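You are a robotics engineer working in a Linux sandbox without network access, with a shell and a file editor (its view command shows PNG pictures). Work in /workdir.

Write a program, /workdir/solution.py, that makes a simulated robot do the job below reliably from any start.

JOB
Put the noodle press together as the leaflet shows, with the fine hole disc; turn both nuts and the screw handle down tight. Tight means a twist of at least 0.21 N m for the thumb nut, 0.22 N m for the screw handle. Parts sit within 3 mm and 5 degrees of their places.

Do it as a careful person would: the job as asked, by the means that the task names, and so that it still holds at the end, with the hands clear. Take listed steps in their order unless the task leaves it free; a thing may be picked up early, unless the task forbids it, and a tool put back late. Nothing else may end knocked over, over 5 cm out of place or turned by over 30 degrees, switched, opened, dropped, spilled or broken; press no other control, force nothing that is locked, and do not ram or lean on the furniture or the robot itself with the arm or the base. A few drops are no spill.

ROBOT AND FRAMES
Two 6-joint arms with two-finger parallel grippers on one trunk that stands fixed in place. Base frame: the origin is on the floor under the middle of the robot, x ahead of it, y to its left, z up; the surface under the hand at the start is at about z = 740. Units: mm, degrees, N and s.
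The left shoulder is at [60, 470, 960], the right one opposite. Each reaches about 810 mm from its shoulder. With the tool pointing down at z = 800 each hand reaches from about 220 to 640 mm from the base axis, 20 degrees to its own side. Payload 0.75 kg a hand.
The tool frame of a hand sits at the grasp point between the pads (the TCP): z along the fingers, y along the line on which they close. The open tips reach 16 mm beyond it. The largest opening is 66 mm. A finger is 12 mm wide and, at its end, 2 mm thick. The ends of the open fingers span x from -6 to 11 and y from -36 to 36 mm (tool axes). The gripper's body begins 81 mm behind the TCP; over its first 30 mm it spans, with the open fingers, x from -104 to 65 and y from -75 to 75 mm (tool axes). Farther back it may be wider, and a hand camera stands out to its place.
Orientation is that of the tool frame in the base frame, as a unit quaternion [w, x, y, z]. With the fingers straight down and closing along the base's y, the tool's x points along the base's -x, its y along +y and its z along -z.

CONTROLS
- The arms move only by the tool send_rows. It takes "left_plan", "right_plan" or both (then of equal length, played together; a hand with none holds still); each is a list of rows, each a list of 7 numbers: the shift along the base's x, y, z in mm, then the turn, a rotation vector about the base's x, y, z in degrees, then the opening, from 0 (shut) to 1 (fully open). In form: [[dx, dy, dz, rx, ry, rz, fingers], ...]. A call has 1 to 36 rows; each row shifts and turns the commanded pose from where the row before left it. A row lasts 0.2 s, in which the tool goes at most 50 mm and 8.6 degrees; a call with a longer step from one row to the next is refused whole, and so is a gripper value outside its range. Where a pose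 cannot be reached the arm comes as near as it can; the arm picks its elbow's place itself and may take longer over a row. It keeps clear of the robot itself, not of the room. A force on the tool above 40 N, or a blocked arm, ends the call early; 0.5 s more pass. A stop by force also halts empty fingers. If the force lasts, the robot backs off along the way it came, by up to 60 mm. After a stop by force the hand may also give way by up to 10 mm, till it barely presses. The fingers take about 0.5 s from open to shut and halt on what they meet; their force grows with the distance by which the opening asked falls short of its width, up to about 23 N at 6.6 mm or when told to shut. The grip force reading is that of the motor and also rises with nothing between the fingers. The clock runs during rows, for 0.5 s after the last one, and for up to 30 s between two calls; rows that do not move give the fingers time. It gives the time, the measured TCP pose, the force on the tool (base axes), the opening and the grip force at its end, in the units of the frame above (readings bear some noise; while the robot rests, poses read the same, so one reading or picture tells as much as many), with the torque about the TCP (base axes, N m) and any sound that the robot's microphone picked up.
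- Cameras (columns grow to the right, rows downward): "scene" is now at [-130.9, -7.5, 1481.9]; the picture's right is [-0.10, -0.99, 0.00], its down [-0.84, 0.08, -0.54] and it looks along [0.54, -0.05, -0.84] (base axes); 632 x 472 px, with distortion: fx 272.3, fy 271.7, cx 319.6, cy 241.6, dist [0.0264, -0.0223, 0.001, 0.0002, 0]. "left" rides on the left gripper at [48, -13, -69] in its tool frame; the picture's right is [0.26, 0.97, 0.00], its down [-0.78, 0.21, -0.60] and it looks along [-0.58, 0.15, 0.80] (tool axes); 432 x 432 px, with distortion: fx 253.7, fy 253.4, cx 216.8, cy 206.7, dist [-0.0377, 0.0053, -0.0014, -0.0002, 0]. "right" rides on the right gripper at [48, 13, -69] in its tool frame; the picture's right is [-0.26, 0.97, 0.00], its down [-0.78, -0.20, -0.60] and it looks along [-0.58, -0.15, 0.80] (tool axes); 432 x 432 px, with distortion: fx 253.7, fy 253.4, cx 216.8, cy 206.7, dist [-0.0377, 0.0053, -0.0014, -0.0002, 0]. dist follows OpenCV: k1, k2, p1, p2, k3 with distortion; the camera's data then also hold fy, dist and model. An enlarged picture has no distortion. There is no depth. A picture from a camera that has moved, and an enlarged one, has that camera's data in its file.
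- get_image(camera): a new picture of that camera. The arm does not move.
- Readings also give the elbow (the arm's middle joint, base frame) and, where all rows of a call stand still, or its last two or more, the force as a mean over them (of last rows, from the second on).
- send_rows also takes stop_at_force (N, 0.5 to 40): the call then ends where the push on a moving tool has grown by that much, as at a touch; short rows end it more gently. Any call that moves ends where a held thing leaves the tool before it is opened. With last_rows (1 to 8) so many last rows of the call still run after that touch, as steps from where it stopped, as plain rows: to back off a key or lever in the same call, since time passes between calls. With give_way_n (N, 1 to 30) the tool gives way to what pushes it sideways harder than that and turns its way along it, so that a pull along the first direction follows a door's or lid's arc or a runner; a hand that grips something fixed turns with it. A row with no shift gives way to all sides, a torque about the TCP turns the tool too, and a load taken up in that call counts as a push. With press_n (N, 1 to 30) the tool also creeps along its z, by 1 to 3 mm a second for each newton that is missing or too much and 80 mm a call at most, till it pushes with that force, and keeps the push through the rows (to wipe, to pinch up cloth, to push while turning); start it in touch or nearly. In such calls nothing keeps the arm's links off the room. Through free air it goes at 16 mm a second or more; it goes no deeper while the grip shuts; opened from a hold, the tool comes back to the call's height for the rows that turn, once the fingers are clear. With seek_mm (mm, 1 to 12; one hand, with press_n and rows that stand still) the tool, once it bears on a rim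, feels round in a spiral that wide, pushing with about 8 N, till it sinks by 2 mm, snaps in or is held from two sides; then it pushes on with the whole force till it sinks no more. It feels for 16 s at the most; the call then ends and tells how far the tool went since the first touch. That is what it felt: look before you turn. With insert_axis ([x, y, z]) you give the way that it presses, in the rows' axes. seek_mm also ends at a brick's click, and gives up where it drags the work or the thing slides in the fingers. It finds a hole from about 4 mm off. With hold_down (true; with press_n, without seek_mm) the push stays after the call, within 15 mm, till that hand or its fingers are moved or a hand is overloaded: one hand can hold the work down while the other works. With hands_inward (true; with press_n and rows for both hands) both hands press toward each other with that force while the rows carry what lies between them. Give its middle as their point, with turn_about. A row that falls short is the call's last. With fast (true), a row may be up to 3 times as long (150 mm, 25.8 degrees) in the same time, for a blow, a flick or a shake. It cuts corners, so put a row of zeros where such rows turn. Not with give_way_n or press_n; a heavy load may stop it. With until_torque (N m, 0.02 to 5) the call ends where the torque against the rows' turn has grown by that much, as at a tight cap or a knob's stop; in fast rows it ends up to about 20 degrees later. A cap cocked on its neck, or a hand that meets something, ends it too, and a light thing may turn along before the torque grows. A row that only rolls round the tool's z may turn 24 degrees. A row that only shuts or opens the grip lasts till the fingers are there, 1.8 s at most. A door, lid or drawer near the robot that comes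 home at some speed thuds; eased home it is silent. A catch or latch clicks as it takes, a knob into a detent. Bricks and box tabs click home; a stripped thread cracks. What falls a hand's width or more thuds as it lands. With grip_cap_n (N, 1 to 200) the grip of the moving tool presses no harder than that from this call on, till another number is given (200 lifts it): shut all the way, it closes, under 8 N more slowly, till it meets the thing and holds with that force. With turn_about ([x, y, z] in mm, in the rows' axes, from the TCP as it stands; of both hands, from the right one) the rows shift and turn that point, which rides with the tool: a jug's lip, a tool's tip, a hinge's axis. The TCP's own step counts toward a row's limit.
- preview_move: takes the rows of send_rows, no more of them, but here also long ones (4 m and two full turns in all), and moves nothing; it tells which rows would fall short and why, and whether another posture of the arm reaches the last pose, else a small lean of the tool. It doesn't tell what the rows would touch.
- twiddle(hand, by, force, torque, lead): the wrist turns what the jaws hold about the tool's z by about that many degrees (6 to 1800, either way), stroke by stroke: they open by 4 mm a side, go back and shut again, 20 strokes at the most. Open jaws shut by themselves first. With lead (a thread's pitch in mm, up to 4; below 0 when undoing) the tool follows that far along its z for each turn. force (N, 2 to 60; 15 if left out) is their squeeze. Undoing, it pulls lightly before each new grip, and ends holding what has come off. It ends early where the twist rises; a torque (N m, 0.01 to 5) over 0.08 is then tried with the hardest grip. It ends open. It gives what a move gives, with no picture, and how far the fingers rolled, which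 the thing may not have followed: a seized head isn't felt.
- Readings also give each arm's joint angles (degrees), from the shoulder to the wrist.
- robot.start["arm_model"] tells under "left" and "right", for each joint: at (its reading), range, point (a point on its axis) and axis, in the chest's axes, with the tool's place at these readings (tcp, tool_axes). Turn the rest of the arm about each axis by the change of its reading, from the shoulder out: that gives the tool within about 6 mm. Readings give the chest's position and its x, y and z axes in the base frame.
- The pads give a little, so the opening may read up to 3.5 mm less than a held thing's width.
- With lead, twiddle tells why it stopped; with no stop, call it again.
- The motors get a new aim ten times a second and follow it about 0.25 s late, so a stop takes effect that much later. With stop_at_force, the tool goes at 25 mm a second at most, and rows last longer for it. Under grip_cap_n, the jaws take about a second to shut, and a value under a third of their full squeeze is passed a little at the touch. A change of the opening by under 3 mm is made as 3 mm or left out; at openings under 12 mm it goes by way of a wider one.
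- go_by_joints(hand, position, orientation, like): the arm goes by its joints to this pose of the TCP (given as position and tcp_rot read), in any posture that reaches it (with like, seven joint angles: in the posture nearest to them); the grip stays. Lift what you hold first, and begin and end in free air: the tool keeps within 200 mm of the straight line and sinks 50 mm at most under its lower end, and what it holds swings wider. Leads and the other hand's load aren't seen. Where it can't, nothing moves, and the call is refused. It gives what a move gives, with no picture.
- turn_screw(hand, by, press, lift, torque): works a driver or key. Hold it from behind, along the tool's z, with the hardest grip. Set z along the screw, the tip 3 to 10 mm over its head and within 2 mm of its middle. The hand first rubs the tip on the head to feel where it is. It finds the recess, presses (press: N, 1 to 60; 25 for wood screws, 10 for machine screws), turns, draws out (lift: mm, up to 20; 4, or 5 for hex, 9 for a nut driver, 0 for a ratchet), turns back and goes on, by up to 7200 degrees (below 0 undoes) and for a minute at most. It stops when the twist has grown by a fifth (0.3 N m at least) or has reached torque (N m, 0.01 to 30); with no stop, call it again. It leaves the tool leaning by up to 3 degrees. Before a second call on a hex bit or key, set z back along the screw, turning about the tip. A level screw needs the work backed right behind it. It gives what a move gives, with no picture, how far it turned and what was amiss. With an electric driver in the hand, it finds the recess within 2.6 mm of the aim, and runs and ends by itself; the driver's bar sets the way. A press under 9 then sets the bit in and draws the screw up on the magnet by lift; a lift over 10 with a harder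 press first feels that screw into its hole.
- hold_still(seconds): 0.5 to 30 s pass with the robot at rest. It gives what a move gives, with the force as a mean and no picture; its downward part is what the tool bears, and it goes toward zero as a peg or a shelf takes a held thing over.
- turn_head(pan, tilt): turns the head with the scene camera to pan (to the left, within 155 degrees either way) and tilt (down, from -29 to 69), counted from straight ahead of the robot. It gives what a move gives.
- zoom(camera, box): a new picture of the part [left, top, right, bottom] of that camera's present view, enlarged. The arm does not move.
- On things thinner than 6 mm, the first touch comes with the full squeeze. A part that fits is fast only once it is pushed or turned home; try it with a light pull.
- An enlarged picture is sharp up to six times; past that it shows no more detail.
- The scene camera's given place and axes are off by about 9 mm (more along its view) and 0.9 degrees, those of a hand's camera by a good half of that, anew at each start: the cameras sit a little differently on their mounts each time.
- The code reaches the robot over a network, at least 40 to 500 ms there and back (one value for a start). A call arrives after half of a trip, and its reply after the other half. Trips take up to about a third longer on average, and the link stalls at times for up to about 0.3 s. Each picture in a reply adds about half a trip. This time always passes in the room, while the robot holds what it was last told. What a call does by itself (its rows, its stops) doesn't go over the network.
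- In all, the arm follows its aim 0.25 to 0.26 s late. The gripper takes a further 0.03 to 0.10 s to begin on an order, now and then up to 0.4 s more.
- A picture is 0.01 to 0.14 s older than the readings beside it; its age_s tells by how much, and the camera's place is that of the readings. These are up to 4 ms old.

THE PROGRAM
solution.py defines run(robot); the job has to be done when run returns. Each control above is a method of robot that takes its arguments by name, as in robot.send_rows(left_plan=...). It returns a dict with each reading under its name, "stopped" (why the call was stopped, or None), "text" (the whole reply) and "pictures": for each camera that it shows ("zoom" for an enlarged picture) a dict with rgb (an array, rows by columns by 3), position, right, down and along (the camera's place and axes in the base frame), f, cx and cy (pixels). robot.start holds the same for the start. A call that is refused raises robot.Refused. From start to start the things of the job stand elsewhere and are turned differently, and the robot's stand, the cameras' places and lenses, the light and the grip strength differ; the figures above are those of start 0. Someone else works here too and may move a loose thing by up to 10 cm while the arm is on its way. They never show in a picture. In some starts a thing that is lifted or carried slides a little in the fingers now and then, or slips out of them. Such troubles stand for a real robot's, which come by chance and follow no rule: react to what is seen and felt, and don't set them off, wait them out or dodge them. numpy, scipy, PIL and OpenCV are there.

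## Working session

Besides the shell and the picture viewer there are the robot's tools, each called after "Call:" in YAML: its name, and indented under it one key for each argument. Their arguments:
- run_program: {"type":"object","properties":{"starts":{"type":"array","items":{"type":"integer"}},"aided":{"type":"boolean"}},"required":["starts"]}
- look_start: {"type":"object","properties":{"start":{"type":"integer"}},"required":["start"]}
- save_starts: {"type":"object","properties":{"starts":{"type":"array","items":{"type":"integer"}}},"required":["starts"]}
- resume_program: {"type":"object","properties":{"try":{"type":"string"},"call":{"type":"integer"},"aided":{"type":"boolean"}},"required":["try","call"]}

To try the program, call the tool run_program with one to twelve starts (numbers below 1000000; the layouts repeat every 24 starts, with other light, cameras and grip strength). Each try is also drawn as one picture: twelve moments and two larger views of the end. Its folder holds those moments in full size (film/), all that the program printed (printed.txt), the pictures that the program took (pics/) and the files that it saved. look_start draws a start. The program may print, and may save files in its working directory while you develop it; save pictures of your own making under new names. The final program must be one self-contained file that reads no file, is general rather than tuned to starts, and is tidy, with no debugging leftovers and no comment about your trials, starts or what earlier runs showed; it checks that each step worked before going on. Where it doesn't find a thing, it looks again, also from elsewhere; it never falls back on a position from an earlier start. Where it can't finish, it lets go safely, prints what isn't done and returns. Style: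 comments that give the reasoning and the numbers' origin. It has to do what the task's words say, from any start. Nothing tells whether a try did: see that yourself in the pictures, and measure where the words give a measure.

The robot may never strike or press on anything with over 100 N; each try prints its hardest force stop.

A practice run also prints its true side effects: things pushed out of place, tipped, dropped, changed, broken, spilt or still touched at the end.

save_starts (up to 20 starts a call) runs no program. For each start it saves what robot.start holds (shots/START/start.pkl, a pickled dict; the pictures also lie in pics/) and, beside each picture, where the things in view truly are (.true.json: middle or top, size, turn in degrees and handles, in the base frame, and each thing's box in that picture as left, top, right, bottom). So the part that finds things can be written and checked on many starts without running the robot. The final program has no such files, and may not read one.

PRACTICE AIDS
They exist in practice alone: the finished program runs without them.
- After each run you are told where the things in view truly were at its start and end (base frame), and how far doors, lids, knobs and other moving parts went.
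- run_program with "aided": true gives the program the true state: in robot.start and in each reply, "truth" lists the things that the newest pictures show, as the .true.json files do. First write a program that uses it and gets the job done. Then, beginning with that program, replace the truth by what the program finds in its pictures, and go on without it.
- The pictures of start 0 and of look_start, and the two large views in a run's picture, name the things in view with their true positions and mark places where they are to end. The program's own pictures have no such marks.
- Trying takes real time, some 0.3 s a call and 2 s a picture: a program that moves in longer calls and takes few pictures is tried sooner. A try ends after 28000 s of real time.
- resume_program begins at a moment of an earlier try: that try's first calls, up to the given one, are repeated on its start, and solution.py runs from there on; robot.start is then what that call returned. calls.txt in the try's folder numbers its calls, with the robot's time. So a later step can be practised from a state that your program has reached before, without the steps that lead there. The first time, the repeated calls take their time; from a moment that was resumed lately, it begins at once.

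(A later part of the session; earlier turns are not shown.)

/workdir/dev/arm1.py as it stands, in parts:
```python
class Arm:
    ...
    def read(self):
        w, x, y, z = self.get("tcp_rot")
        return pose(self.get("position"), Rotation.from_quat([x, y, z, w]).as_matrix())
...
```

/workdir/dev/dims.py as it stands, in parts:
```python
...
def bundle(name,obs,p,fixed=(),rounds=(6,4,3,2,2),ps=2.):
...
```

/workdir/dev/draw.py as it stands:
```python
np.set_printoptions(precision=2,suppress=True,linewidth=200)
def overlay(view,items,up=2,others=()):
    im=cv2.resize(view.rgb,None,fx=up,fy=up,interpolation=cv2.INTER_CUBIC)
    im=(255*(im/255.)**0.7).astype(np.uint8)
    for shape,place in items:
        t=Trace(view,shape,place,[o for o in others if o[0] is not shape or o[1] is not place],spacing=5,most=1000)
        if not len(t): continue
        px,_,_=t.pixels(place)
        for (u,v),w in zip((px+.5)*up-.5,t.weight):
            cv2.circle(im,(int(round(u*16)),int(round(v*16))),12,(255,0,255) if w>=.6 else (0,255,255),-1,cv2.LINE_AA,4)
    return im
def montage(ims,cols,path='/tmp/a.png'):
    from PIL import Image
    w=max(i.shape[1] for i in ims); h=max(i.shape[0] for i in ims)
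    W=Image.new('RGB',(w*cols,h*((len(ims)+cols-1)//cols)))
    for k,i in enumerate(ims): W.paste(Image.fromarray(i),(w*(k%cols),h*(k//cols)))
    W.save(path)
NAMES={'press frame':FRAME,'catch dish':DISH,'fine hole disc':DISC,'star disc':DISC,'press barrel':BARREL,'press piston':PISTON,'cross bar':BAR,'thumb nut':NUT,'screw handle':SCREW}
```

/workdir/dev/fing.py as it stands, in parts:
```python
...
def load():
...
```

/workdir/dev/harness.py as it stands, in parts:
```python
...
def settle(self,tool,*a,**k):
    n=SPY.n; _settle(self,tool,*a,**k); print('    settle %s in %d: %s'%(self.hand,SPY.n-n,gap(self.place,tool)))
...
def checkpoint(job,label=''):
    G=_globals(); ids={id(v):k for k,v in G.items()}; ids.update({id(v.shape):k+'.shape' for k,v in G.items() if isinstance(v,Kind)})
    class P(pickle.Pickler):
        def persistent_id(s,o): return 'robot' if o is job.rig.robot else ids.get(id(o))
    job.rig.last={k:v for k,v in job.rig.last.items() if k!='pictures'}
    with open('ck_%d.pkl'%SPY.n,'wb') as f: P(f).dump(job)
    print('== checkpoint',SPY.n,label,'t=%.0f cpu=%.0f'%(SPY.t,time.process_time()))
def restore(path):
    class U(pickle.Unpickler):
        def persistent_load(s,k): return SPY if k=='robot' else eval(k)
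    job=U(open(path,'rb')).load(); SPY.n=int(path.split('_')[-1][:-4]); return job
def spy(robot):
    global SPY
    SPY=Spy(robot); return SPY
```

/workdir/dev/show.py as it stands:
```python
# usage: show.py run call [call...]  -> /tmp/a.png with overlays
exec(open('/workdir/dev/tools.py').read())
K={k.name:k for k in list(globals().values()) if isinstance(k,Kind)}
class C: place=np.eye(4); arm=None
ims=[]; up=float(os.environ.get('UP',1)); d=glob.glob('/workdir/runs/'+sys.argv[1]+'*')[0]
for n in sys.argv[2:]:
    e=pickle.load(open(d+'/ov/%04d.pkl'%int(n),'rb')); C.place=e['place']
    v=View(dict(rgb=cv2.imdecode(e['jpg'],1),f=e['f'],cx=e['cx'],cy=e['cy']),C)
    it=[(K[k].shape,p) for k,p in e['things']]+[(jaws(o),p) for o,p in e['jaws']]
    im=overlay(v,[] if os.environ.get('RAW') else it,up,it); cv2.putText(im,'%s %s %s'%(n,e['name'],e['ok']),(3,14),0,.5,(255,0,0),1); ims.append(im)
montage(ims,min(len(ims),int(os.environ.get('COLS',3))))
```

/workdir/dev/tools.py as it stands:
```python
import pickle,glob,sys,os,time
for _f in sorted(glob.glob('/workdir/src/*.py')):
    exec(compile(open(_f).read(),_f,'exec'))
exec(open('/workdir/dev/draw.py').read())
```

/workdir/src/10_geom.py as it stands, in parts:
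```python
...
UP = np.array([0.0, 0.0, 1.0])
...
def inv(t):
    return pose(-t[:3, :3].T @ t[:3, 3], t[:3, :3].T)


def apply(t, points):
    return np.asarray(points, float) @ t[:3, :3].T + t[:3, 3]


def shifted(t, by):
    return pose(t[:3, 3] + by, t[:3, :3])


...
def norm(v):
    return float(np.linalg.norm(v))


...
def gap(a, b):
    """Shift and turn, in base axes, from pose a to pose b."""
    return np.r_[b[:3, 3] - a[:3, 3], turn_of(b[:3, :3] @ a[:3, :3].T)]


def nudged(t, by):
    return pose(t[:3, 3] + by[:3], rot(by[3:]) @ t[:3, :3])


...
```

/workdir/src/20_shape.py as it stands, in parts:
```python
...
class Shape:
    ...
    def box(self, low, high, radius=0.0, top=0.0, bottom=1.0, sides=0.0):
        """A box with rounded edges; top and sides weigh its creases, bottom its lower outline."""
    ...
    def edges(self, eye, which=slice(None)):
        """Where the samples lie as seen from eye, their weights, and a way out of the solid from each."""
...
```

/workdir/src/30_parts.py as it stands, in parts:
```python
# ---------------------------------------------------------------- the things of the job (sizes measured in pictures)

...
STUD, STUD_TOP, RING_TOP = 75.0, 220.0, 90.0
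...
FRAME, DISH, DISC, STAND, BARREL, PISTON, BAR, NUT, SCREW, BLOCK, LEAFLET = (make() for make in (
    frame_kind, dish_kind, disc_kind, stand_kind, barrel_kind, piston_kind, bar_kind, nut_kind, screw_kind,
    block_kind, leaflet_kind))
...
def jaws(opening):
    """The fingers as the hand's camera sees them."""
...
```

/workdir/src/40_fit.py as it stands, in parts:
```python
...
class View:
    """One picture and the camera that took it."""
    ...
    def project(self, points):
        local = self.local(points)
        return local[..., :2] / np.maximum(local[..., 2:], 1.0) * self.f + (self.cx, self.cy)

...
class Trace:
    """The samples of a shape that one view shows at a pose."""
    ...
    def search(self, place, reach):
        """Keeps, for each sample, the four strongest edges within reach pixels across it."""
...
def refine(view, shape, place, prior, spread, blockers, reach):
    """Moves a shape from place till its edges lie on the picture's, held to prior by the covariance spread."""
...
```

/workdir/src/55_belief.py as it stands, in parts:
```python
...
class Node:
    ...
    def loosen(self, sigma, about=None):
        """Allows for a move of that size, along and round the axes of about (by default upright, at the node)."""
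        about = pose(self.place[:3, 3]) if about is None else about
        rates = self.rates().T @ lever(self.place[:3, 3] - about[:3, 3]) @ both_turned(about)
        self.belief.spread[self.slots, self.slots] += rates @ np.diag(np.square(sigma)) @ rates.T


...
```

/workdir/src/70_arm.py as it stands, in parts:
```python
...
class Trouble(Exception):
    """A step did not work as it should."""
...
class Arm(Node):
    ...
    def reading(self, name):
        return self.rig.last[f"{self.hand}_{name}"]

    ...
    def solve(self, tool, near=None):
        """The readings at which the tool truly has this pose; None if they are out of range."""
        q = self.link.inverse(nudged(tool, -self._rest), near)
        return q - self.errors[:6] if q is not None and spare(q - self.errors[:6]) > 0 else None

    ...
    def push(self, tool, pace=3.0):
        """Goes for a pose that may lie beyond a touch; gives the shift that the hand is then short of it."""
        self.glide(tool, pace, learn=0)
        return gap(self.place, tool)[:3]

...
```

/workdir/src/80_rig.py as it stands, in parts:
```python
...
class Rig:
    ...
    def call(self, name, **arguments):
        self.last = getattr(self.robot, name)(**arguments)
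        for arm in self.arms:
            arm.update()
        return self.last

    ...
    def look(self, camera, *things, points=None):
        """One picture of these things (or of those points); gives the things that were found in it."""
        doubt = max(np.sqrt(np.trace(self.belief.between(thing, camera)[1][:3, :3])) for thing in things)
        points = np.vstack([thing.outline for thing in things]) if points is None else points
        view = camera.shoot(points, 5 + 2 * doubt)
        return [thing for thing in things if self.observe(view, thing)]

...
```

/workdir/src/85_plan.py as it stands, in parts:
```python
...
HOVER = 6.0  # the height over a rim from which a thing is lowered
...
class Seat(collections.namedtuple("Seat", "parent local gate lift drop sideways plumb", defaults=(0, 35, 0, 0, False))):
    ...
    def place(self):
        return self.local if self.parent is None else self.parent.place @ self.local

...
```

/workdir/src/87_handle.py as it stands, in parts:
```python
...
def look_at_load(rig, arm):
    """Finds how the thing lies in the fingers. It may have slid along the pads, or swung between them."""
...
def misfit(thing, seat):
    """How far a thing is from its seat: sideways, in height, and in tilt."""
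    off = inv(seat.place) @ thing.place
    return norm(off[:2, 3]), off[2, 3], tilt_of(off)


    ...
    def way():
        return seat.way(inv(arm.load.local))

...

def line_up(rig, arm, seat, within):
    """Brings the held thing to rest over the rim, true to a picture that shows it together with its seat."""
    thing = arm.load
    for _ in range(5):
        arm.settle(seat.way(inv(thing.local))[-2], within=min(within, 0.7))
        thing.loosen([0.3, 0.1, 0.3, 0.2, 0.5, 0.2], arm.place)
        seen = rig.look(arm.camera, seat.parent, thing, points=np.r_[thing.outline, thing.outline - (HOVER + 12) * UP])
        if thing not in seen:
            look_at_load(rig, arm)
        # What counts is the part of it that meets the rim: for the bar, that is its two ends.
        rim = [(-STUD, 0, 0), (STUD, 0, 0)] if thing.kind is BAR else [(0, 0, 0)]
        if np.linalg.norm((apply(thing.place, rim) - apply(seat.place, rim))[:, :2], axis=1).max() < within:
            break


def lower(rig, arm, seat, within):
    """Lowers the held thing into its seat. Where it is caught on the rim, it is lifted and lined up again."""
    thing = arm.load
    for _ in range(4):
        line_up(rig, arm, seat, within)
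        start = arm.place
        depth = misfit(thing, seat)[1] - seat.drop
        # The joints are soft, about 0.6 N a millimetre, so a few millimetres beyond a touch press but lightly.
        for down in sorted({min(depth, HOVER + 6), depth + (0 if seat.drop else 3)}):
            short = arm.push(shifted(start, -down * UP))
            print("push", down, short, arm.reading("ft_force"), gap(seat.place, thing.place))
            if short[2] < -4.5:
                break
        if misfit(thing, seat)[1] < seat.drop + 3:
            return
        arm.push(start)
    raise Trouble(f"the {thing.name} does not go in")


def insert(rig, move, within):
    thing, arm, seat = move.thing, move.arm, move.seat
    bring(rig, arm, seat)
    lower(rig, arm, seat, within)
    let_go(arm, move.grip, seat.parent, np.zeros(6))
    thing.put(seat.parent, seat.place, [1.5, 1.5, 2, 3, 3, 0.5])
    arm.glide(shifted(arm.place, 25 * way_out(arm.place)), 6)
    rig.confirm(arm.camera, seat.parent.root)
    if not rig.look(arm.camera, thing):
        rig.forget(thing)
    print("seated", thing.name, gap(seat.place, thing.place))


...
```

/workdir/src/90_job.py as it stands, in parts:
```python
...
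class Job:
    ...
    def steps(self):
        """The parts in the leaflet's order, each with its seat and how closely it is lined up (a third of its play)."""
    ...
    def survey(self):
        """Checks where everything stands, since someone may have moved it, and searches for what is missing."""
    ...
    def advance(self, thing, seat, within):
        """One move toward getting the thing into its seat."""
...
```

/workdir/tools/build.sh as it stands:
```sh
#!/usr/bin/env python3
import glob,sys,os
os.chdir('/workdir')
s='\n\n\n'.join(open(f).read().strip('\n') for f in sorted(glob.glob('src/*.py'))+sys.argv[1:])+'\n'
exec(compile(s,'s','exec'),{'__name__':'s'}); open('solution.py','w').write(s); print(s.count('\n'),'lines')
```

View /tmp/a.png

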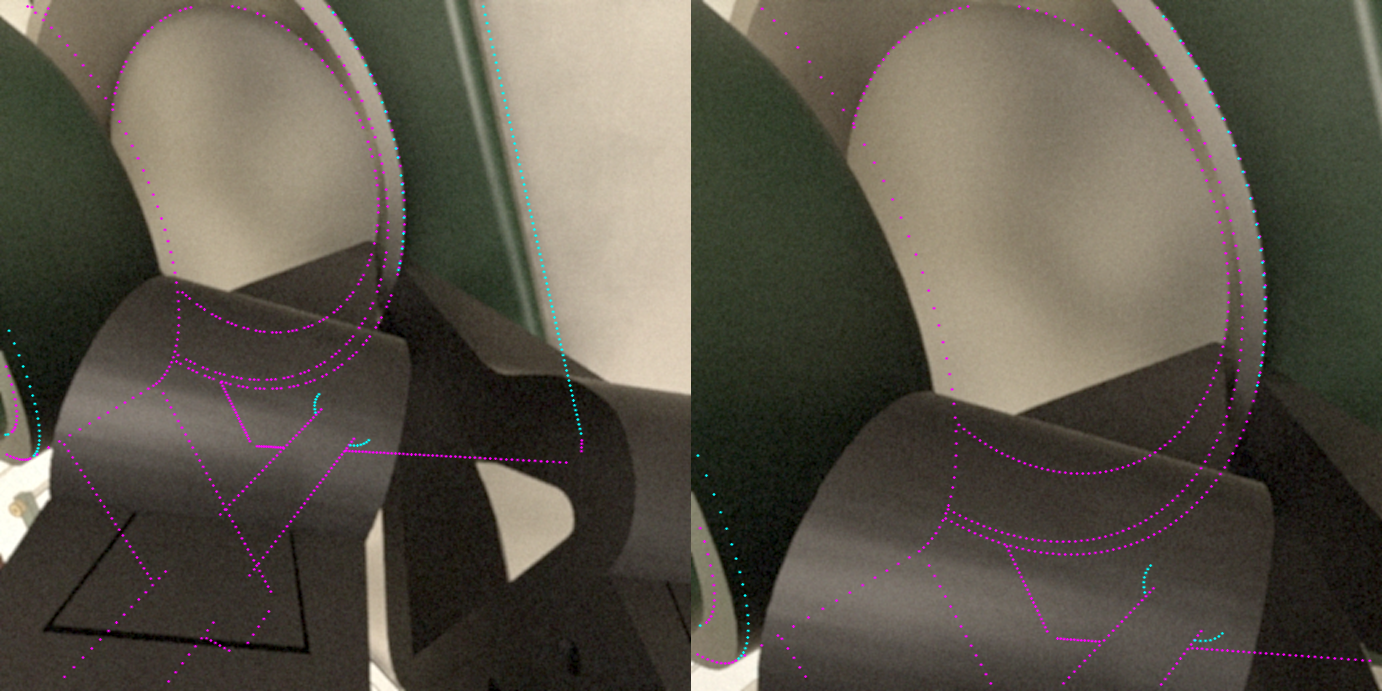

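```bash
cd /workdir && python3 - <<'EOF'
p='src/87_handle.py'; s=open(p).read()
a=s.index('def line_up'); b=s.index('def insert')
s=s[:a]+'''def line_up(rig, arm, seat, within):
    """Brings the held thing to rest over the rim, true to a picture that shows it together with its seat."""
    def hover():
        return seat.way(inv(thing.local))[-2]

    thing = arm.load
    # What counts is the part of it that meets the rim: for the bar, that is its two ends.
    rim = [(-STUD, 0, 0), (STUD, 0, 0)] if thing.kind is BAR else [(0, 0, 0)]
    for _ in range(5):
        arm.settle(hover(), within=min(within, 0.7))
        thing.loosen([0.3, 0.1, 0.3, 0.2, 0.5, 0.2], arm.place)
        points = np.r_[thing.outline, thing.outline - (HOVER + 12) * UP, [seat.place[:3, 3]]]
        if thing not in rig.look(arm.camera, seat.parent, thing, points=points):
            look_at_load(rig, arm)
        off = apply(thing.place, rim) - apply(hover() @ thing.local, rim)
        print("lined", off)
        if np.linalg.norm(off[:, :2], axis=1).max() < within:
            break


def lower(rig, arm, seat, within):
    """Lowers the held thing into its seat. Where it is caught on the rim, it is lifted and lined up again."""
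    def height():
        return (arm.place - seat.way(inv(arm.load.local))[-1])[2, 3]

    for _ in range(4):
        line_up(rig, arm, seat, within)
        start, depth = arm.place, height()
        # The joints are soft, about 0.6 N a millimetre, so a few millimetres beyond a touch press but lightly.
        for down in [HOVER + 7] * int(depth > HOVER + 10) + [depth + (0 if seat.drop else 2)]:
            short = arm.push(shifted(start, -down * UP))
            print("push", down, short, arm.reading("ft_force"), height())
            if short[2] < -4.5:
                break
        if height() < 4.5:
            return
        arm.push(start)
    raise Trouble(f"the {arm.load.name} does not go in")


'''+s[b:]
open(p,'w').write(s)
EOF
cat > dev/expI.py <<'EOF'
np.set_printoptions(precision=1,suppress=True,linewidth=200)
def run(robot):
    spy(robot); job=restore('/workdir/runs/024_start0/ck_50.pkl'); rig=job.rig
    rig.call('hold_still',seconds=0.5)
    for k in range(5):
        thing,seat,within=job.steps()[k]
        for _ in range(4):
            job.advance(thing,seat,within)
            job.survey(); checkpoint(job,thing.name)
            if thing in job.done: break
EOF
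tools/build.sh dev/harness.py dev/expI.py
```

```text
2135 lines
```

Call:
resume_program:
  try: "024_start0"
  call: 50
  aided: true

```text
start 0: the program crashed; ended at 186 s after 97 calls; force stops 0; side effects: none; picture: runs/025_start0/film.png
truly, at the start (base frame, mm): press frame middle [466.0, -44.0, 850.0], turned -123.0 degrees; catch dish middle [427.0, 390.0, 748.0], turned -143.0 degrees; fine hole disc middle [300.0, 240.0, 753.0], turned -90.0 degrees; press barrel middle [298.0, 62.0, 770.0], turned 52.0 degrees; press piston middle [324.0, -210.0, 777.0], turned 111.0 degrees; cross bar middle [456.0, -425.0, 751.0], turned -172.0 degrees; thumb nut middle [421.0, -228.0, 748.0], turned 3.0 degrees; thumb nut middle [317.0, -88.0, 748.0], turned -164.0 degrees; screw handle middle [289.0, -315.0, 752.0], turned 161.0 degrees; star disc middle [300.0, 140.0, 753.0], turned -90.0 degrees
truly, at the end (base frame, mm): press frame middle [466.0, -44.0, 850.0], turned -123.0 degrees; catch dish middle [468.0, -44.0, 762.0], turned -22.0 degrees; fine hole disc middle [467.0, -44.0, 816.0], turned 108.0 degrees; press barrel middle [298.0, 62.0, 770.0], turned 52.0 degrees; press piston middle [324.0, -210.0, 777.0], turned 111.0 degrees; cross bar middle [456.0, -425.0, 751.0], turned -172.0 degrees; thumb nut middle [421.0, -228.0, 748.0], turned 3.0 degrees; thumb nut middle [317.0, -88.0, 748.0], turned -164.0 degrees; screw handle middle [289.0, -315.0, 752.0], turned 161.0 degrees; star disc middle [300.0, 140.0, 753.0], turned -90.0 degrees; noodle press leaflet middle [743.0, -51.0, 873.0], turned -91.0 degrees
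sur 1.1 d [-1.6 -0.6  0.1  0.1  0.3  0.1] err [1.7 0.2 0.5] tilt 0.1/0
    [127] left sees frame   ok sc 0.85 n 286 sur 0.1 d [-0.2 -0.1  0.1  0.1 -0.   0.1] err [1.6 0.1 0.5] tilt 0.0/0
    settle left in 2: [-0.3  0.3 -0.4  0.1 -0.1  0.2]
    [130] left sees frame   ok sc 0.76 n 258 sur 1.3 d [ 0.1 -0.2  0.5  0.1  0.  -0. ] err [1.7 0.  0.5] tilt 0.0/0
    [130] left sees disc    ok sc 0.66 n 150 sur 0.6 d [ 0.1 -0.1  0.2  0.5  0.1  0.1] err [ 1.  -1.2 -1.3] tilt 0.4/1
lined [[ 0.3 -1.2  0.1]]
    settle left in 5: [-0.3  0.2  0.   0.   0.  -0.1]
    [136] left sees frame   ok sc 0.77 n 259 sur 0.5 d [-0.2 -0.1  0.3  0.   0.1 -0. ] err [ 1.7 -0.   0.5] tilt 0.1/0
    [136] left sees disc    ok sc 0.70 n 149 sur 0.7 d [ 0.  -0.   0.2  0.6  0.4  0.1] err [ 0.9 -1.  -1.5] tilt 0.8/1
lined [[ 0.3 -0.9 -0.1]]
    settle left in 2: [-0.3 -0.  -0.2 -0.3 -0.2 -0.1]
    [139] left sees frame   ok sc 0.78 n 258 sur 0.2 d [-0.1  0.   0.2  0.   0.1 -0. ] err [ 1.7 -0.   0.5] tilt 0.1/0
    [139] left sees disc    ok sc 0.71 n 149 sur 0.4 d [ 0.  -0.   0.1  0.5  0.3  0. ] err [ 1.7 -0.9 -1.4] tilt 0.8/1
lined [[ 0.  -0.9  0. ]]
    settle left in 1: [-0.6 -0.1  0.4  0.   0.1  0. ]
    [141] left sees frame   ok sc 0.79 n 262 sur 0.2 d [ 0.2 -0.  -0.  -0.   0.  -0. ] err [1.7 0.  0.5] tilt 0.1/0
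    [141] left sees disc    ok sc 0.78 n 149 sur 0.7 d [ 0.  -0.   0.2  0.5  0.4  0. ] err [ 1.  -0.7 -1.9] tilt 0.7/1
lined [[ 0.3 -0.6 -0.5]]
push 3.606535388352654 [-1.4 -0.  -3.3] [-4.6, 9.3, 3.2] 3.267298539843864
    [146] left sees frame   ok sc 0.87 n 372 sur 0.3 d [-0.1  0.1 -0.4  0.  -0.   0.1] err [1.6 0.  0.5] tilt 0.1/0
    [147] left sees disc    ok sc 1.00 n 163 sur 1.1 d [ 0.2 -0.4 -2.2 -0.  -0.1  0. ] err [ 0.8 -0.4 -2.4] tilt 0.1/0
seated disc [ 0.2 -0.4 -1.9 -0.  -0.1 -0. ]
Traceback (most recent call last):
  File "solution.py", line 2134, in run
    job.survey(); checkpoint(job,thing.name)
    ~~~~~~~~~~^^
  File "solution.py", line 2005, in survey
    rig.park(arm)
    ~~~~~~~~^^^^^
  File "solution.py", line 1366, in park
    self.travel(arm, PARK)
    ~~~~~~~~~~~^^^^^^^^^^^
  File "solution.py", line 1362, in travel
    raise Trouble(f"there is no free way for the {arm.hand} hand")
<run_path>.Trouble: there is no free way for the left hand
```

```bash
cd /workdir && cut -c1-150 runs/025_start0/printed.txt | sed -n 8,62p; python3 dev/show.py 025_start0 116 120 126 141 146 147
```

```text
    [67] left sees dish    ok sc 0.91 n 313 sur 0.9 d [ 0.7 -1.   0.   0.6  0.   0.3] err [-0.7 -1.   0.4] tilt 0.2/1
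    [69] left sees dish    ok sc 0.84 n 312 sur 0.4 d [ 0.   0.3  0.   0.4 -0.   0.1] err [-1.1 -0.4 -0.1] tilt 8.7/9
    [70] left sees frame   ok sc 0.73 n 61 sur 0.1 d [-0.6 -0.3 -0.6  0.   0.1 -0.1] err [1.3 0.4 0.5] tilt 0.0/0
    [72] left sees frame   ok sc 0.98 n 72 sur 0.1 d [-0.1 -0.2  0.3 -0.  -0.  -0.1] err [1.2 0.3 0.5] tilt 0.1/0
    [74] left sees frame   ok sc 0.79 n 78 sur 1.1 d [ 1.   0.7  1.   0.   0.2 -0.1] err [1.7 0.4 0.5] tilt 0.0/0
    settle left in 3: [-0.7  0.1  0.2 -0.2 -0.  -0.1]
    [78] left sees frame   ok sc 0.59 n 33 sur 0.1 d [ 0.   0.1 -0.   0.1  0.  -0. ] err [1.7 0.4 0.5] tilt 0.0/0
    [78] left sees dish    ok sc 0.89 n 192 sur 0.2 d [-0.1  0.1  0.   0.   0.1 -0.1] err [-0.6 -0.1 -0.2] tilt 8.8/9
lined [[ 0.4 -0.1 -1. ]]
push 7.092317409560678 [-1.   1.4 -3.6] [-7.1, 8.0, 4.8] 1.6393196310510803
    [82] left sees frame   ok sc 0.90 n 133 sur 3.3 d [ 0.1 -1.1 -0.5 -0.1  0.3 -0.1] err [2.  0.1 0.5] tilt 0.1/0
    [82] left sees dish    ok sc 0.67 n 243 sur 11.5 d [ 1.5 -0.9  1.3 -0.3 -0.1 -0.3] err [-0.2 -0.2 -1.4] tilt 0.2/0
dish off [-2.2  1.5 -0. ]
    [87] left sees frame   ok sc 0.78 n 138 sur 0.9 d [ 0.  -0.1 -0.3  0.   0.1 -0.1] err [1.8 0.4 0.5] tilt 0.1/0
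    [87] left sees dish    ok sc 0.72 n 242 sur 6.5 d [-0.2 -1.6  0.9 -0.2 -0.  -0.1] err [-0.1 -0.7 -1.4] tilt 0.2/0
dish off [-0.3  2.  -0. ]
    [92] left sees frame   ok sc 0.72 n 135 sur 1.2 d [ 0.1 -0.2 -0.4  0.   0.  -0. ] err [1.8 0.4 0.5] tilt 0.1/0
    [92] left sees dish    ok sc 0.75 n 240 sur 3.9 d [ 0.6 -0.4  0.7 -0.1 -0.  -0.1] err [ 0.6 -0.3 -1.4] tilt 0.2/0
dish off [-1.   0.7 -0. ]
    [95] left sees frame   ok sc 0.76 n 150 sur 1.7 d [ 0.1 -1.6 -0.6  0.1  0.1  0. ] err [ 1.8 -0.1  0.5] tilt 0.1/0
    [96] left sees dish    ok sc 0.82 n 379 sur 24.1 d [-0.1  2.8  1.9  0.1 -0.2  0.4] err [ 0.9  0.1 -1.4] tilt 0.1/0
seated dish [ 1.4 -0.1  0.1 -0.  -0.   0. ]
    [109] scene sees frame   ok sc 0.76 n 638 sur 0.6 d [ 0.6 -0.1 -0.9 -0.  -0.1  0.3] err [1.5 0.2 0.5] tilt 0.1/0
    [109] scene sees bar     ok sc 0.97 n 268 sur 0.1 d [ 0.5 -0.4 -0.6  0.   0.  -0. ] err [ 1.4 -1.8  6.1] tilt 0.0/0
    [109] scene sees screw   ok sc 0.70 n 138 sur 0.0 d [-0.1  0.1  0.1 -0.   0.   0. ] err [ 0.5 -2.1 -0.5] tilt 93.0/93
    [109] scene sees barrel  ok sc 0.56 n 161 sur 0.4 d [-0.4 -0.1  0.6  0.  -0.   4.1] err [-0.5 -0.2  0. ] tilt 0.0/0
    [109] scene sees block   ok sc 0.81 n 163 sur 0.2 d [-0.7  0.6  1.2 -0.   0.  -0. ]
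    [109] scene sees piston  ok sc 0.73 n 129 sur 0.0 d [-0.   0.   0.1 -0.  -0.  -0. ] err [ 1.6 -1.  -5.5] tilt 0.0/0
    [109] scene sees disc    ok sc 0.90 n 61 sur 0.0 d [ 0.2  0.1 -0.4  0.   0.   0. ] err [-1.2 -0.9  0.5] tilt 0.0/0
    [109] scene sees disc    ok sc 0.90 n 61 sur 0.0 d [ 0.1  0.1 -0.3  0.   0.  -0.2] err [  -0.9 -100.8    0.5] tilt 0.0/0
    [109] scene sees nut     ok sc 0.94 n 50 sur 0.0 d [ 0.1  0.  -0.1 -0.   0.  -0.1] err [-0.2 -1.2  1.7] tilt 0.0/0
    [109] scene sees nut     ok sc 0.85 n 46 sur 0.0 d [-0. -0.  0.  0.  0. -0.] err [ 0.8 -0.4  1.7] tilt 0.0/0
== checkpoint 109 dish t=130 cpu=5
MOVE disc left cost 5.7 [467.5 -43.8 814. ] tilt 30.011687160180465
    [112] left sees disc    ok sc 0.90 n 163 sur 3.1 d [ 1.8  2.5 -1.7  0.2 -0.2 -2.4] err [-0.3 -0.   0.5] tilt 0.0/0
    [114] left sees disc    ok sc 0.90 n 163 sur 0.3 d [ 0.2  0.3 -0.3  0.1 -0.1  0.8] err [-0.2  0.2  0.5] tilt 0.1/0
    settle left in 2: [ 0.  -0.3  0.4  0.   0.2 -0.2]
    [117] left sees disc    ok sc 0.87 n 163 sur 0.2 d [ 0.1 -0.   0.3  0.1 -0.1 -0.2] err [-0.1  0.1  0.5] tilt 0.1/0
    [122] left sees disc    ok sc 0.90 n 143 sur 0.3 d [ 0.4  0.4  0.2  0.2 -1.  -0.3] err [-0.1  0.   0.5] tilt 1.1/0
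    [124] left sees disc    ok sc 0.76 n 149 sur 1.9 d [-0.3 -0.2 -0.3 -0.9 -0.6 -0.2] err [-0.1 -1.1 -1. ] tilt 1.5/1
    [125] left sees frame   ok sc 0.81 n 194 sur 1.1 d [-1.6 -0.6  0.1  0.1  0.3  0.1] err [1.7 0.2 0.5] tilt 0.1/0
    [127] left sees frame   ok sc 0.85 n 286 sur 0.1 d [-0.2 -0.1  0.1  0.1 -0.   0.1] err [1.6 0.1 0.5] tilt 0.0/0
    settle left in 2: [-0.3  0.3 -0.4  0.1 -0.1  0.2]
    [130] left sees frame   ok sc 0.76 n 258 sur 1.3 d [ 0.1 -0.2  0.5  0.1  0.  -0. ] err [1.7 0.  0.5] tilt 0.0/0
    [130] left sees disc    ok sc 0.66 n 150 sur 0.6 d [ 0.1 -0.1  0.2  0.5  0.1  0.1] err [ 1.  -1.2 -1.3] tilt 0.4/1
lined [[ 0.3 -1.2  0.1]]
    settle left in 5: [-0.3  0.2  0.   0.   0.  -0.1]
    [136] left sees frame   ok sc 0.77 n 259 sur 0.5 d [-0.2 -0.1  0.3  0.   0.1 -0. ] err [ 1.7 -0.   0.5] tilt 0.1/0
    [136] left sees disc    ok sc 0.70 n 149 sur 0.7 d [ 0.  -0.   0.2  0.6  0.4  0.1] err [ 0.9 -1.  -1.5] tilt 0.8/1
lined [[ 0.3 -0.9 -0.1]]
    settle left in 2: [-0.3 -0.  -0.2 -0.3 -0.2 -0.1]
    [139] left sees frame   ok sc 0.78 n 258 sur 0.2 d [-0.1  0.   0.2  0.   0.1 -0. ] err [ 1.7 -0.   0.5] tilt 0.1/0
    [139] left sees disc    ok sc 0.71 n 149 sur 0.4 d [ 0.  -0.   0.1  0.5  0.3  0. ] err [ 1.7 -0.9 -1.4] tilt 0.8/1
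lined [[ 0.  -0.9  0. ]]
    settle left in 1: [-0.6 -0.1  0.4  0.   0.1  0. ]Traceback (most recent call last):
  File "/workdir/dev/show.py", line 7, in <module>
    e=pickle.load(open(d+'/ov/%04d.pkl'%int(n),'rb')); C.place=e['place']
                  ~~~~^^^^^^^^^^^^^^^^^^^^^^^^^^^^^^
FileNotFoundError: [Errno 2] No such file or directory: '/workdir/runs/025_start0/ov/0116.pkl'
```

View /tmp/a.png

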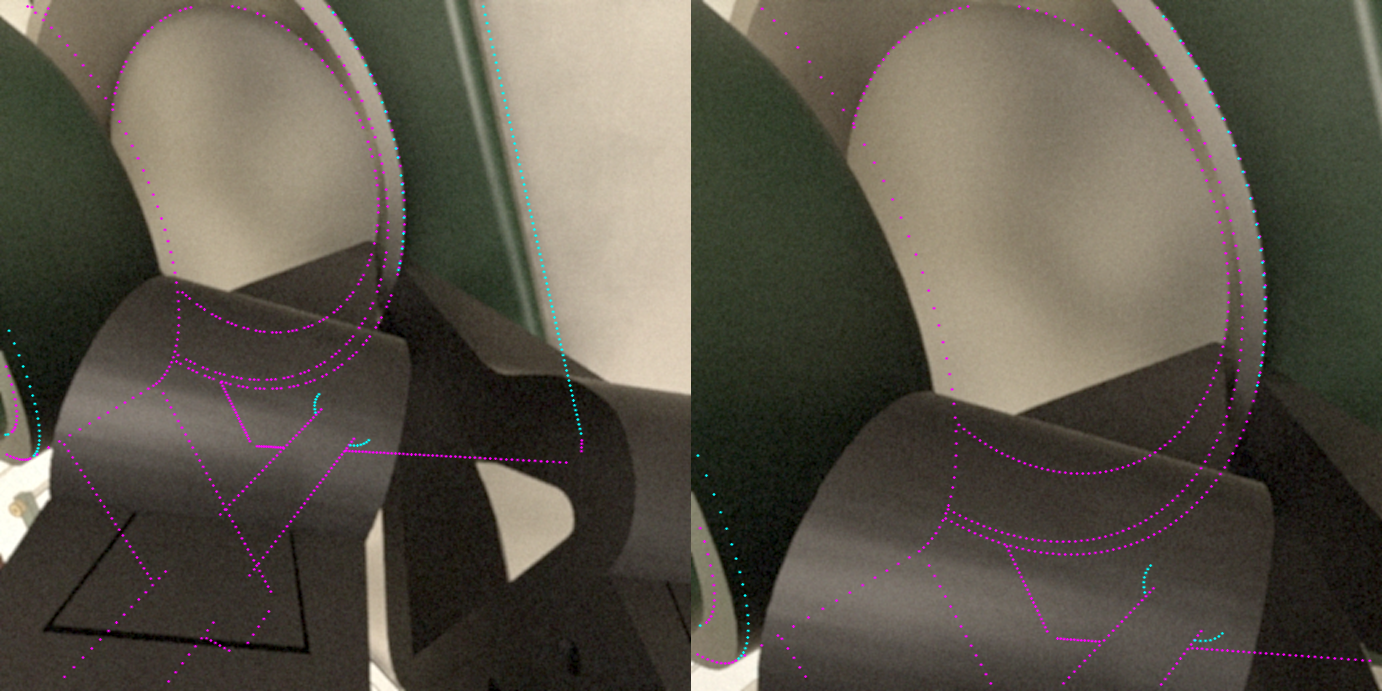

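```bash
cd /workdir && cat dev/dims.py | head -70; ls runs/025_start0/ov | tr '\n' ' '; python3 dev/show.py 025_start0 95 96 117 141 146 147
```

```text
exec(open('/workdir/dev/tools.py').read())
def frame(p):
    s=Shape(); s.box((-95,-65,0),(95,65,p['bh']),p['br'],bottom=.5)
    for k in(-1,1):
        x=k*p['px']
        s.rod((x,0,21),(x,0,p['sz']),p['pr'])
        s.rod((x,0,p['sz']+1),(x,0,218),p['sr'],.6,2.5)
        s.turned([(p['fr'],p['bh'],0,0),(p['fr'],p['fz'],.3,0),(p['pr'],p['fz']+2,0,0),(p['pr'],p['sz'],1,.3),(3.6,p['sz'],0,0),(3.6,219,0,0),(p['tr'],220,1,.3),(0,220,0,0)],(x,0))
        lo,hi=sorted((k*(p['ro']-2),k*p['bl']))
        s.box((lo,-p['bw'],p['b0']),(hi,p['bw'],p['b1']),p['bbr'])
    s.turned([(p['rh'],p['r0'],1,0),(p['ro'],p['r0'],1,0),(p['ro'],p['r1'],1,.5),(p['ri'],p['r1'],1,.5),(p['ri2'],p['rl'],0,.3),(p['rh'],p['rl'],1,.3)],closed=True)
    s.rod((0,0,p['r0']),(0,0,p['r1']),p['ro'])
    return s.done()
def dish(p):
    s=Shape(); s.turned([(0,0,0,0),(p['r0'],0,1,0),(p['r1'],p['z1'],1,0),(p['r2'],p['h'],1,.5),(p['r3'],p['h'],1,1),(p['r4'],p['t'],0,1),(0,p['t'],0,0)]); return s.done()
def disc(p):
    s=Shape(1.); s.turned([(0,0,0,0),(p['r']-p['c0'],0,1,0),(p['r'],p['c0'],1,0),(p['r'],3-p['c'],1,0),(p['r']-p['c'],3,1,0),(0,3,0,0)]); return s.done()
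def barrel(p):
    s=Shape(); s.turned([(p['ri'],0,1,0),(25-p['c0'],0,1,0),(25,p['c0'],1,0),(25,60-p['c'],1,0),(25-p['c'],60,1,0),(p['ri'],60,1,1)],closed=True); s.rod((0,0,2),(0,0,58),25); return s.done()
def piston(p):
    s=Shape(1.); s.turned([(0,0,0,0),(p['r']-p['c0'],0,1,0),(p['r'],p['c0'],1,0),(p['r'],p['h']-p['c'],1,0),(p['r']-p['c'],p['h'],1,0),(p['rs'],p['h'],0,.4),(p['rs'],75-p['c1'],1,0),(p['rs']-p['c1'],75,1,.3),(0,75,0,0)])
    s.rod((0,0,2),(0,0,14),p['r']); s.rod((0,0,20),(0,0,73),p['rs']); return s.done()
def bar(p):
    s=Shape(); s.box((-92,-p['w'],0),(92,p['w'],p['h']),p['br'],top=.3,bottom=.6)
    for k in(-1,1): s.circle((k*p['px'],0),p['hr'],p['h'],(0,1),(-1,0),0,1,1)
    s.turned([(p['ro'],p['h'],0,1),(p['ro'],p['z'],1,.3),(p['ri'],p['z'],1,.5),(p['ri']-2,p['z']-2,0,0),(0,p['z']-2,0,0)]); s.rod((0,0,15),(0,0,21),p['ro'])
    return s.done()
def nut(p):
    s=Shape(.8); s.turned([(p['ri'],0,0,0),(p['rh'],0,1,0),(p['rh'],p['z0'],0,0),(p['r'],p['z0'],.6,0),(p['r'],16-p['c'],.6,0),(p['r']-p['c'],16,.6,0),(p['ri'],16,1,1)],closed=True); s.rod((0,0,4),(0,0,15),14.9); return s.done()
def screw(p):
    s=Shape(1.); s.box((-31,-p['w'],p['h0']),(31,p['w'],99),p['br'])
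    s.turned([(0,0,0,0),(p['tr'],0,1,0),(5,1.5,0,0),(5,p['c0'],0,0),(p['cr'],p['c0'],1,.5),(p['cr'],p['c1'],1,.5),(p['nr'],p['c1'],0,.3),(p['nr'],p['h0']+2,0,0)])
    s.rod((0,0,3),(0,0,55),p['sr'],.6,4); s.rod((0,0,p['c0']),(0,0,p['c1']),p['cr']); s.rod((0,0,p['c1']),(0,0,p['h0']),p['nr'])
    return s.done()
M={'press frame':(frame,dict(bh=12,br=2,px=75,pr=8,sz=190,sr=3.7,fr=12,fz=18,tr=3,bl=88,bw=11,b0=60,b1=72,bbr=1.5,ro=33,ri=27,ri2=26,rh=20,r0=56,r1=80,rl=62)),
'catch dish':(dish,dict(r0=42,r1=50,z1=15.5,r2=50.5,h=17,r3=47,r4=40,t=2)),
'fine hole disc':(disc,dict(r=25.3,c=.7,c0=.7)),
'press barrel':(barrel,dict(ri=21.5,c=1,c0=1)),
'press piston':(piston,dict(r=21,h=16,c=1,c0=1,rs=8,c1=1)),
'cross bar':(bar,dict(w=14,h=14,br=.3,px=75,hr=4.7,ro=15,z=22,ri=8.5)),
'thumb nut':(nut,dict(ri=4.2,rh=11,z0=3,r=14.7,c=1)),
'screw handle':(screw,dict(w=9,h0=81,br=5,tr=4,c0=58,c1=64,cr=11,nr=7,sr=5.3))}
def true_pose(t):
    c=np.array(t['centre'])
    if t['name']=='screw handle':
        R=rot((0,0,t['yaw']))@rot((93,0,0))
        return [pose(c-r[:,2]*49.5,r) for r in (R,rot((0,0,180))@R)]
    return [upright(c[0],c[1],t['foot_top_z'][0],t['yaw'])]
def collect(name,runs):
    out=[]
    for r in runs:
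        for e in pickle.load(open(f'/workdir/runs/{r}/log.pkl','rb')):
            if e['tag']!=name: continue
            v=View(e['pic']); ts=[t for t in e['truth'] if t['name']==name]
            if not ts: continue
            t=min(ts,key=lambda t:norm(v.project(np.array(t['centre']))-216))
            out.append((v,true_pose(t),e))
    return out
def locate(v,sh,places):
    best=None
    for P in places:
        for sc,d in slide(v,sh,P,35):
            f=refine([v],sh,shifted(P,d),[15,15,15,4,4,4],reaches=(16,10,6,3,2))
            if best is None or f.score>best.score: best=f
    return best
def bundle(name,obs,p,fixed=(),rounds=(6,4,3,2,2),ps=2.):
    fn=M[name][0]; keys=[k for k in p if k not in fixed]
    for reach in rounds:
        sh=fn(p); H=np.eye(len(keys))/ps**2; g=np.zeros(len(keys))
        var=[]
0054.pkl 0056.pkl 0060.pkl 0062.pkl 0067.pkl 0069.pkl 0070.pkl 0072.pkl 0074.pkl 0078.pkl 0082.pkl 0087.pkl 0092.pkl 0095.pkl 0096.pkl 0109.jpg 0112.pkl 0114.pkl 0117.pkl 0122.pkl 0124.pkl 0125.pkl 0127.pkl 0130.pkl 0136.pkl 0139.pkl 0141.pkl 0146.pkl 0147.pkl 
```

View /tmp/a.png

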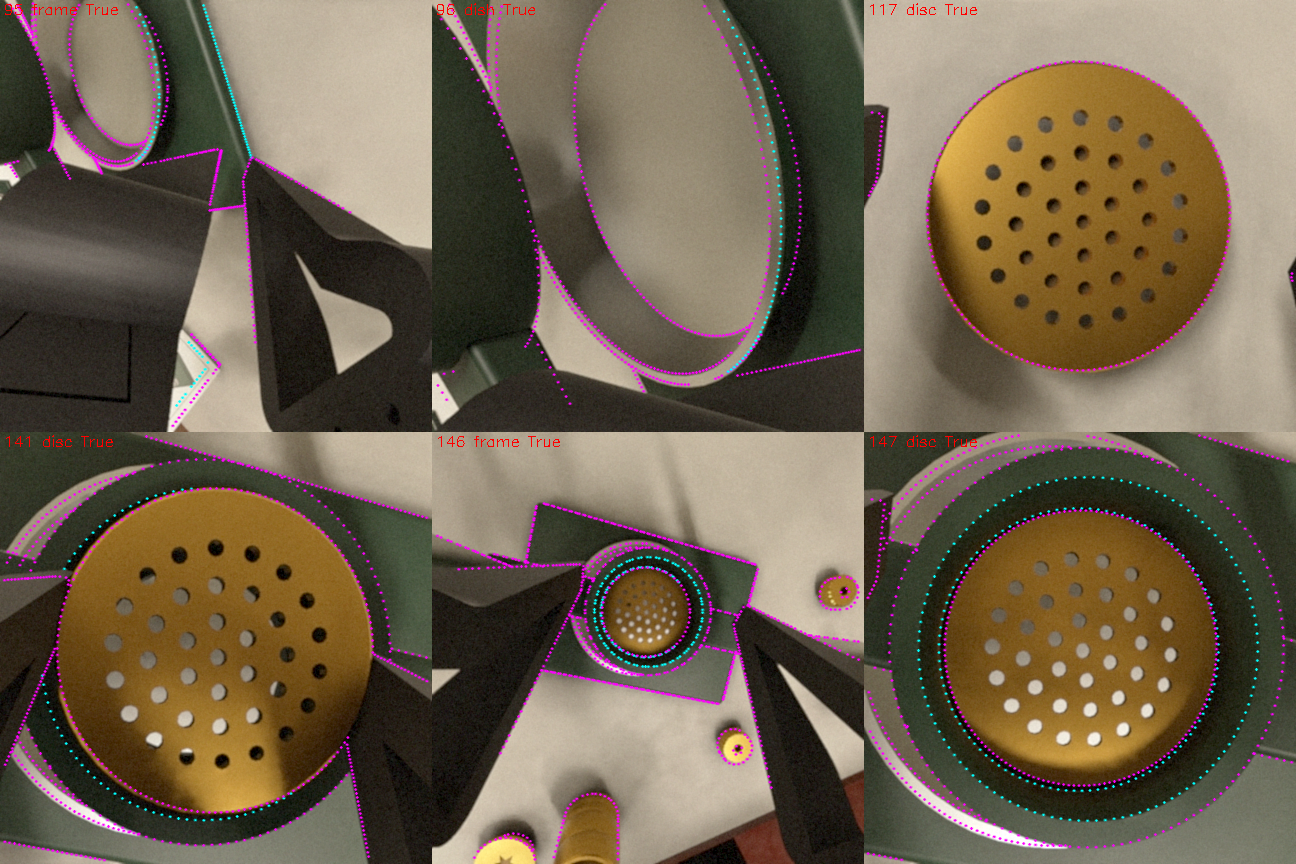

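```bash
cd /workdir && cat > dev/bundle.py <<'EOF'
# usage: bundle.py kind run-glob...   re-measures a kind's dimensions from logged hand pictures
exec(open('/workdir/dev/tools.py').read())
src=open('/workdir/dev/dims.py').read(); exec(src[src.index('def frame'):src.index("M={")].replace("s.box((-95,-65,0),","s.box((-95,-65,p['bz']),"))
M={'frame':(frame,dict(bz=0,bh=12,br=3,px=75,pr=7,sz=190,sr=3.7,fr=11,fz=18,tr=3.3,bl=86,bw=11,b0=70,b1=82,bbr=2,ro=33,ri=28.4,ri2=26.3,rh=19,r0=70,r1=90,rl=74)),
'dish':(dish,dict(r0=41.1,r1=50.15,z1=15.9,r2=50.3,h=17,r3=47.2,r4=40.4,t=1.2)),
'disc':(disc,dict(r=25.5,c=.6,c0=1.8)),'barrel':(barrel,dict(ri=21.5,c=1.5,c0=1)),'piston':(piston,dict(r=20.9,h=20,c=1,c0=1,rs=8.9,c1=1)),
'bar':(bar,dict(w=15,h=14,br=.2,px=75,hr=4.75,ro=14,z=22,ri=8.4)),'nut':(nut,dict(ri=4.3,rh=9.6,z0=4.4,r=14.83,c=1.1)),
'screw':(screw,dict(w=9,h0=81,br=6,tr=4,c0=57,c1=63,cr=11,nr=7,sr=5.56))}
K={k.name:k for k in list(globals().values()) if isinstance(k,Kind)}
class C: place=np.eye(4); arm=None
name=sys.argv[1]; fn,p=M[name]; obs=[]
for kv in os.environ.get('SET','').split(): p[kv.split('=')[0]]=float(kv.split('=')[1])
fixed=os.environ.get('FIX','').split()
for g in sys.argv[2:]:
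  for f in sorted(glob.glob('/workdir/runs/%s*/ov/*.pkl'%g)):
    e=pickle.load(open(f,'rb'))
    if 'left' not in e.get('cam','left') and 'right' not in e['cam']: continue
    C.place=e['place']; v=View(dict(rgb=cv2.imdecode(e['jpg'],1),f=e['f'],cx=e['cx'],cy=e['cy']),C)
    for i,(k,P) in enumerate(e['things']):
        if k!=name: continue
        bl=[(K[a].shape,b) for j,(a,b) in enumerate(e['things']) if j!=i]+[(jaws(o),q) for o,q in e['jaws']]
        if len(Trace(v,K[name].shape,P,bl))<(200 if name=='frame' else 90): continue
        ft=refine(v,K[name].shape,P,P,np.diag(np.square([2,2,2,1,1,1.])),bl,9)
        if ft.score>.55: obs.append([v,ft.place,bl,P])
obs=obs[::max(1,len(obs)//150)]; print(len(obs),'pictures')
keys=[k for k in p if k not in fixed]; p0=dict(p)
for reach in (5,4,3,3,2,2,2):
    sh=fn(p); var=[fn({**p,k:p[k]+1e-3}) for k in keys]; H=np.eye(len(keys))/2**2; g=np.array([p0[k]-p[k] for k in keys])/4; keep=[]; sc=[]
    for o in obs:
        v,P,bl,P0=o; t=Trace(v,sh,P,bl); t.search(P,reach); d,l,J=t.misfit(P,max(.8,reach/2.5)); w=t.weight*l/4; sc.append(np.average(np.minimum(1,2*l),weights=t.weight))
        eye=apply(inv(P),v.eye)
        Jp=np.transpose([((v.project(apply(P,s.edges(eye,t.which)[0]))-t.start)*t.normal).sum(1)/1e-3 if len(s.point)==len(sh.point) else 0*d for s in var]); Jp[abs(Jp)>60]=0
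        S=np.diag(1/np.square([3,3,3,1,1,1.])); A=np.linalg.inv(S+J.T@(J*w[:,None])); B=J.T@(Jp*w[:,None]); b=J.T@(w*d)+S@gap(P,P0)
        H+=Jp.T@(Jp*w[:,None])-B.T@A@B; g+=Jp.T@(w*d)-B.T@A@b; keep.append((A,B,b))
    dp=np.linalg.solve(H,g)
    for k,x in zip(keys,dp): p[k]+=x
    for o,(A,B,b) in zip(obs,keep): o[1]=nudged(o[1],A@(b-B@dp))
    print('%.3f'%np.mean(sc),end=' ')
print(); print(' '.join('%s=%.2f(%+.2f±%.2f)'%(k,p[k],p[k]-p0[k],s) for k,s in zip(keys,np.sqrt(np.diag(np.linalg.inv(H))))))
EOF
python3 dev/bundle.py frame 01 02; SET="bh=14" python3 dev/bundle.py frame 01 02;  SET="bh=14 bz=2" python3 dev/bundle.py frame 01 02; python3 dev/bundle.py dish 01 02; python3 dev/bundle.py disc 01 02
```

```text
35 pictures
0.935 0.926 0.903 0.903 0.849 0.848 0.847 
bz=-1.44(-1.44±0.64) bh=12.80(+0.80±0.63) br=4.70(+1.70±0.74) px=75.61(+0.61±0.18) pr=6.89(-0.11±0.04) sz=189.73(-0.27±0.51) sr=3.80(+0.10±0.17) fr=10.93(-0.07±0.49) fz=17.89(-0.11±1.22) tr=2.97(-0.33±0.49) bl=86.13(+0.13±0.26) bw=10.62(-0.38±0.09) b0=70.26(+0.26±0.50) b1=81.41(-0.59±0.50) bbr=0.83(-1.17±0.56) ro=32.89(-0.11±0.08) ri=28.36(-0.04±0.08) ri2=26.28(-0.02±0.16) rh=18.78(-0.22±0.24) r0=70.46(+0.46±0.42) r1=89.96(-0.04±0.39) rl=73.14(-0.86±0.78)
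35 pictures
0.889 0.928 0.904 0.903 0.849 0.848 0.847 
bz=-1.43(-1.43±0.64) bh=13.05(-0.95±0.63) br=4.91(+1.91±0.74) px=75.59(+0.59±0.18) pr=6.89(-0.11±0.04) sz=189.75(-0.25±0.51) sr=3.80(+0.10±0.17) fr=10.96(-0.04±0.49) fz=17.93(-0.07±1.25) tr=2.96(-0.34±0.50) bl=86.11(+0.11±0.26) bw=10.62(-0.38±0.09) b0=70.37(+0.37±0.50) b1=81.50(-0.50±0.50) bbr=0.83(-1.17±0.57) ro=32.87(-0.13±0.08) ri=28.35(-0.05±0.08) ri2=26.30(-0.00±0.17) rh=18.76(-0.24±0.24) r0=70.58(+0.58±0.42) r1=90.07(+0.07±0.39) rl=73.03(-0.97±0.79)
35 pictures
0.882 0.925 0.900 0.902 0.850 0.848 0.839 
bz=-0.47(-2.47±0.67) bh=13.03(-0.97±0.63) br=4.77(+1.77±0.74) px=75.53(+0.53±0.18) pr=6.88(-0.12±0.04) sz=189.81(-0.19±0.49) sr=3.80(+0.10±0.17) fr=11.01(+0.01±0.51) fz=17.97(-0.03±1.27) tr=2.97(-0.33±0.50) bl=86.03(+0.03±0.27) bw=10.62(-0.38±0.09) b0=70.46(+0.46±0.50) b1=81.71(-0.29±0.50) bbr=0.93(-1.07±0.56) ro=32.88(-0.12±0.08) ri=28.35(-0.05±0.08) ri2=26.28(-0.02±0.16) rh=18.78(-0.22±0.24) r0=70.29(+0.29±0.44) r1=90.16(+0.16±0.39) rl=73.29(-0.71±0.77)
86 pictures
0.930 0.922 0.908 0.908 0.872 0.871 0.870 
r0=41.50(+0.40±0.21) r1=50.42(+0.27±0.15) z1=16.18(+0.28±0.29) r2=50.62(+0.32±0.13) h=16.93(-0.07±0.16) r3=47.41(+0.21±0.12) r4=40.64(+0.24±0.10) t=1.21(+0.01±0.17)
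12 pictures
0.960 0.949 0.912 0.909 0.841 0.835 0.832 
r=25.47(-0.03±0.44) c=0.40(-0.20±1.69) c0=1.80(+0.00±2.00)
```

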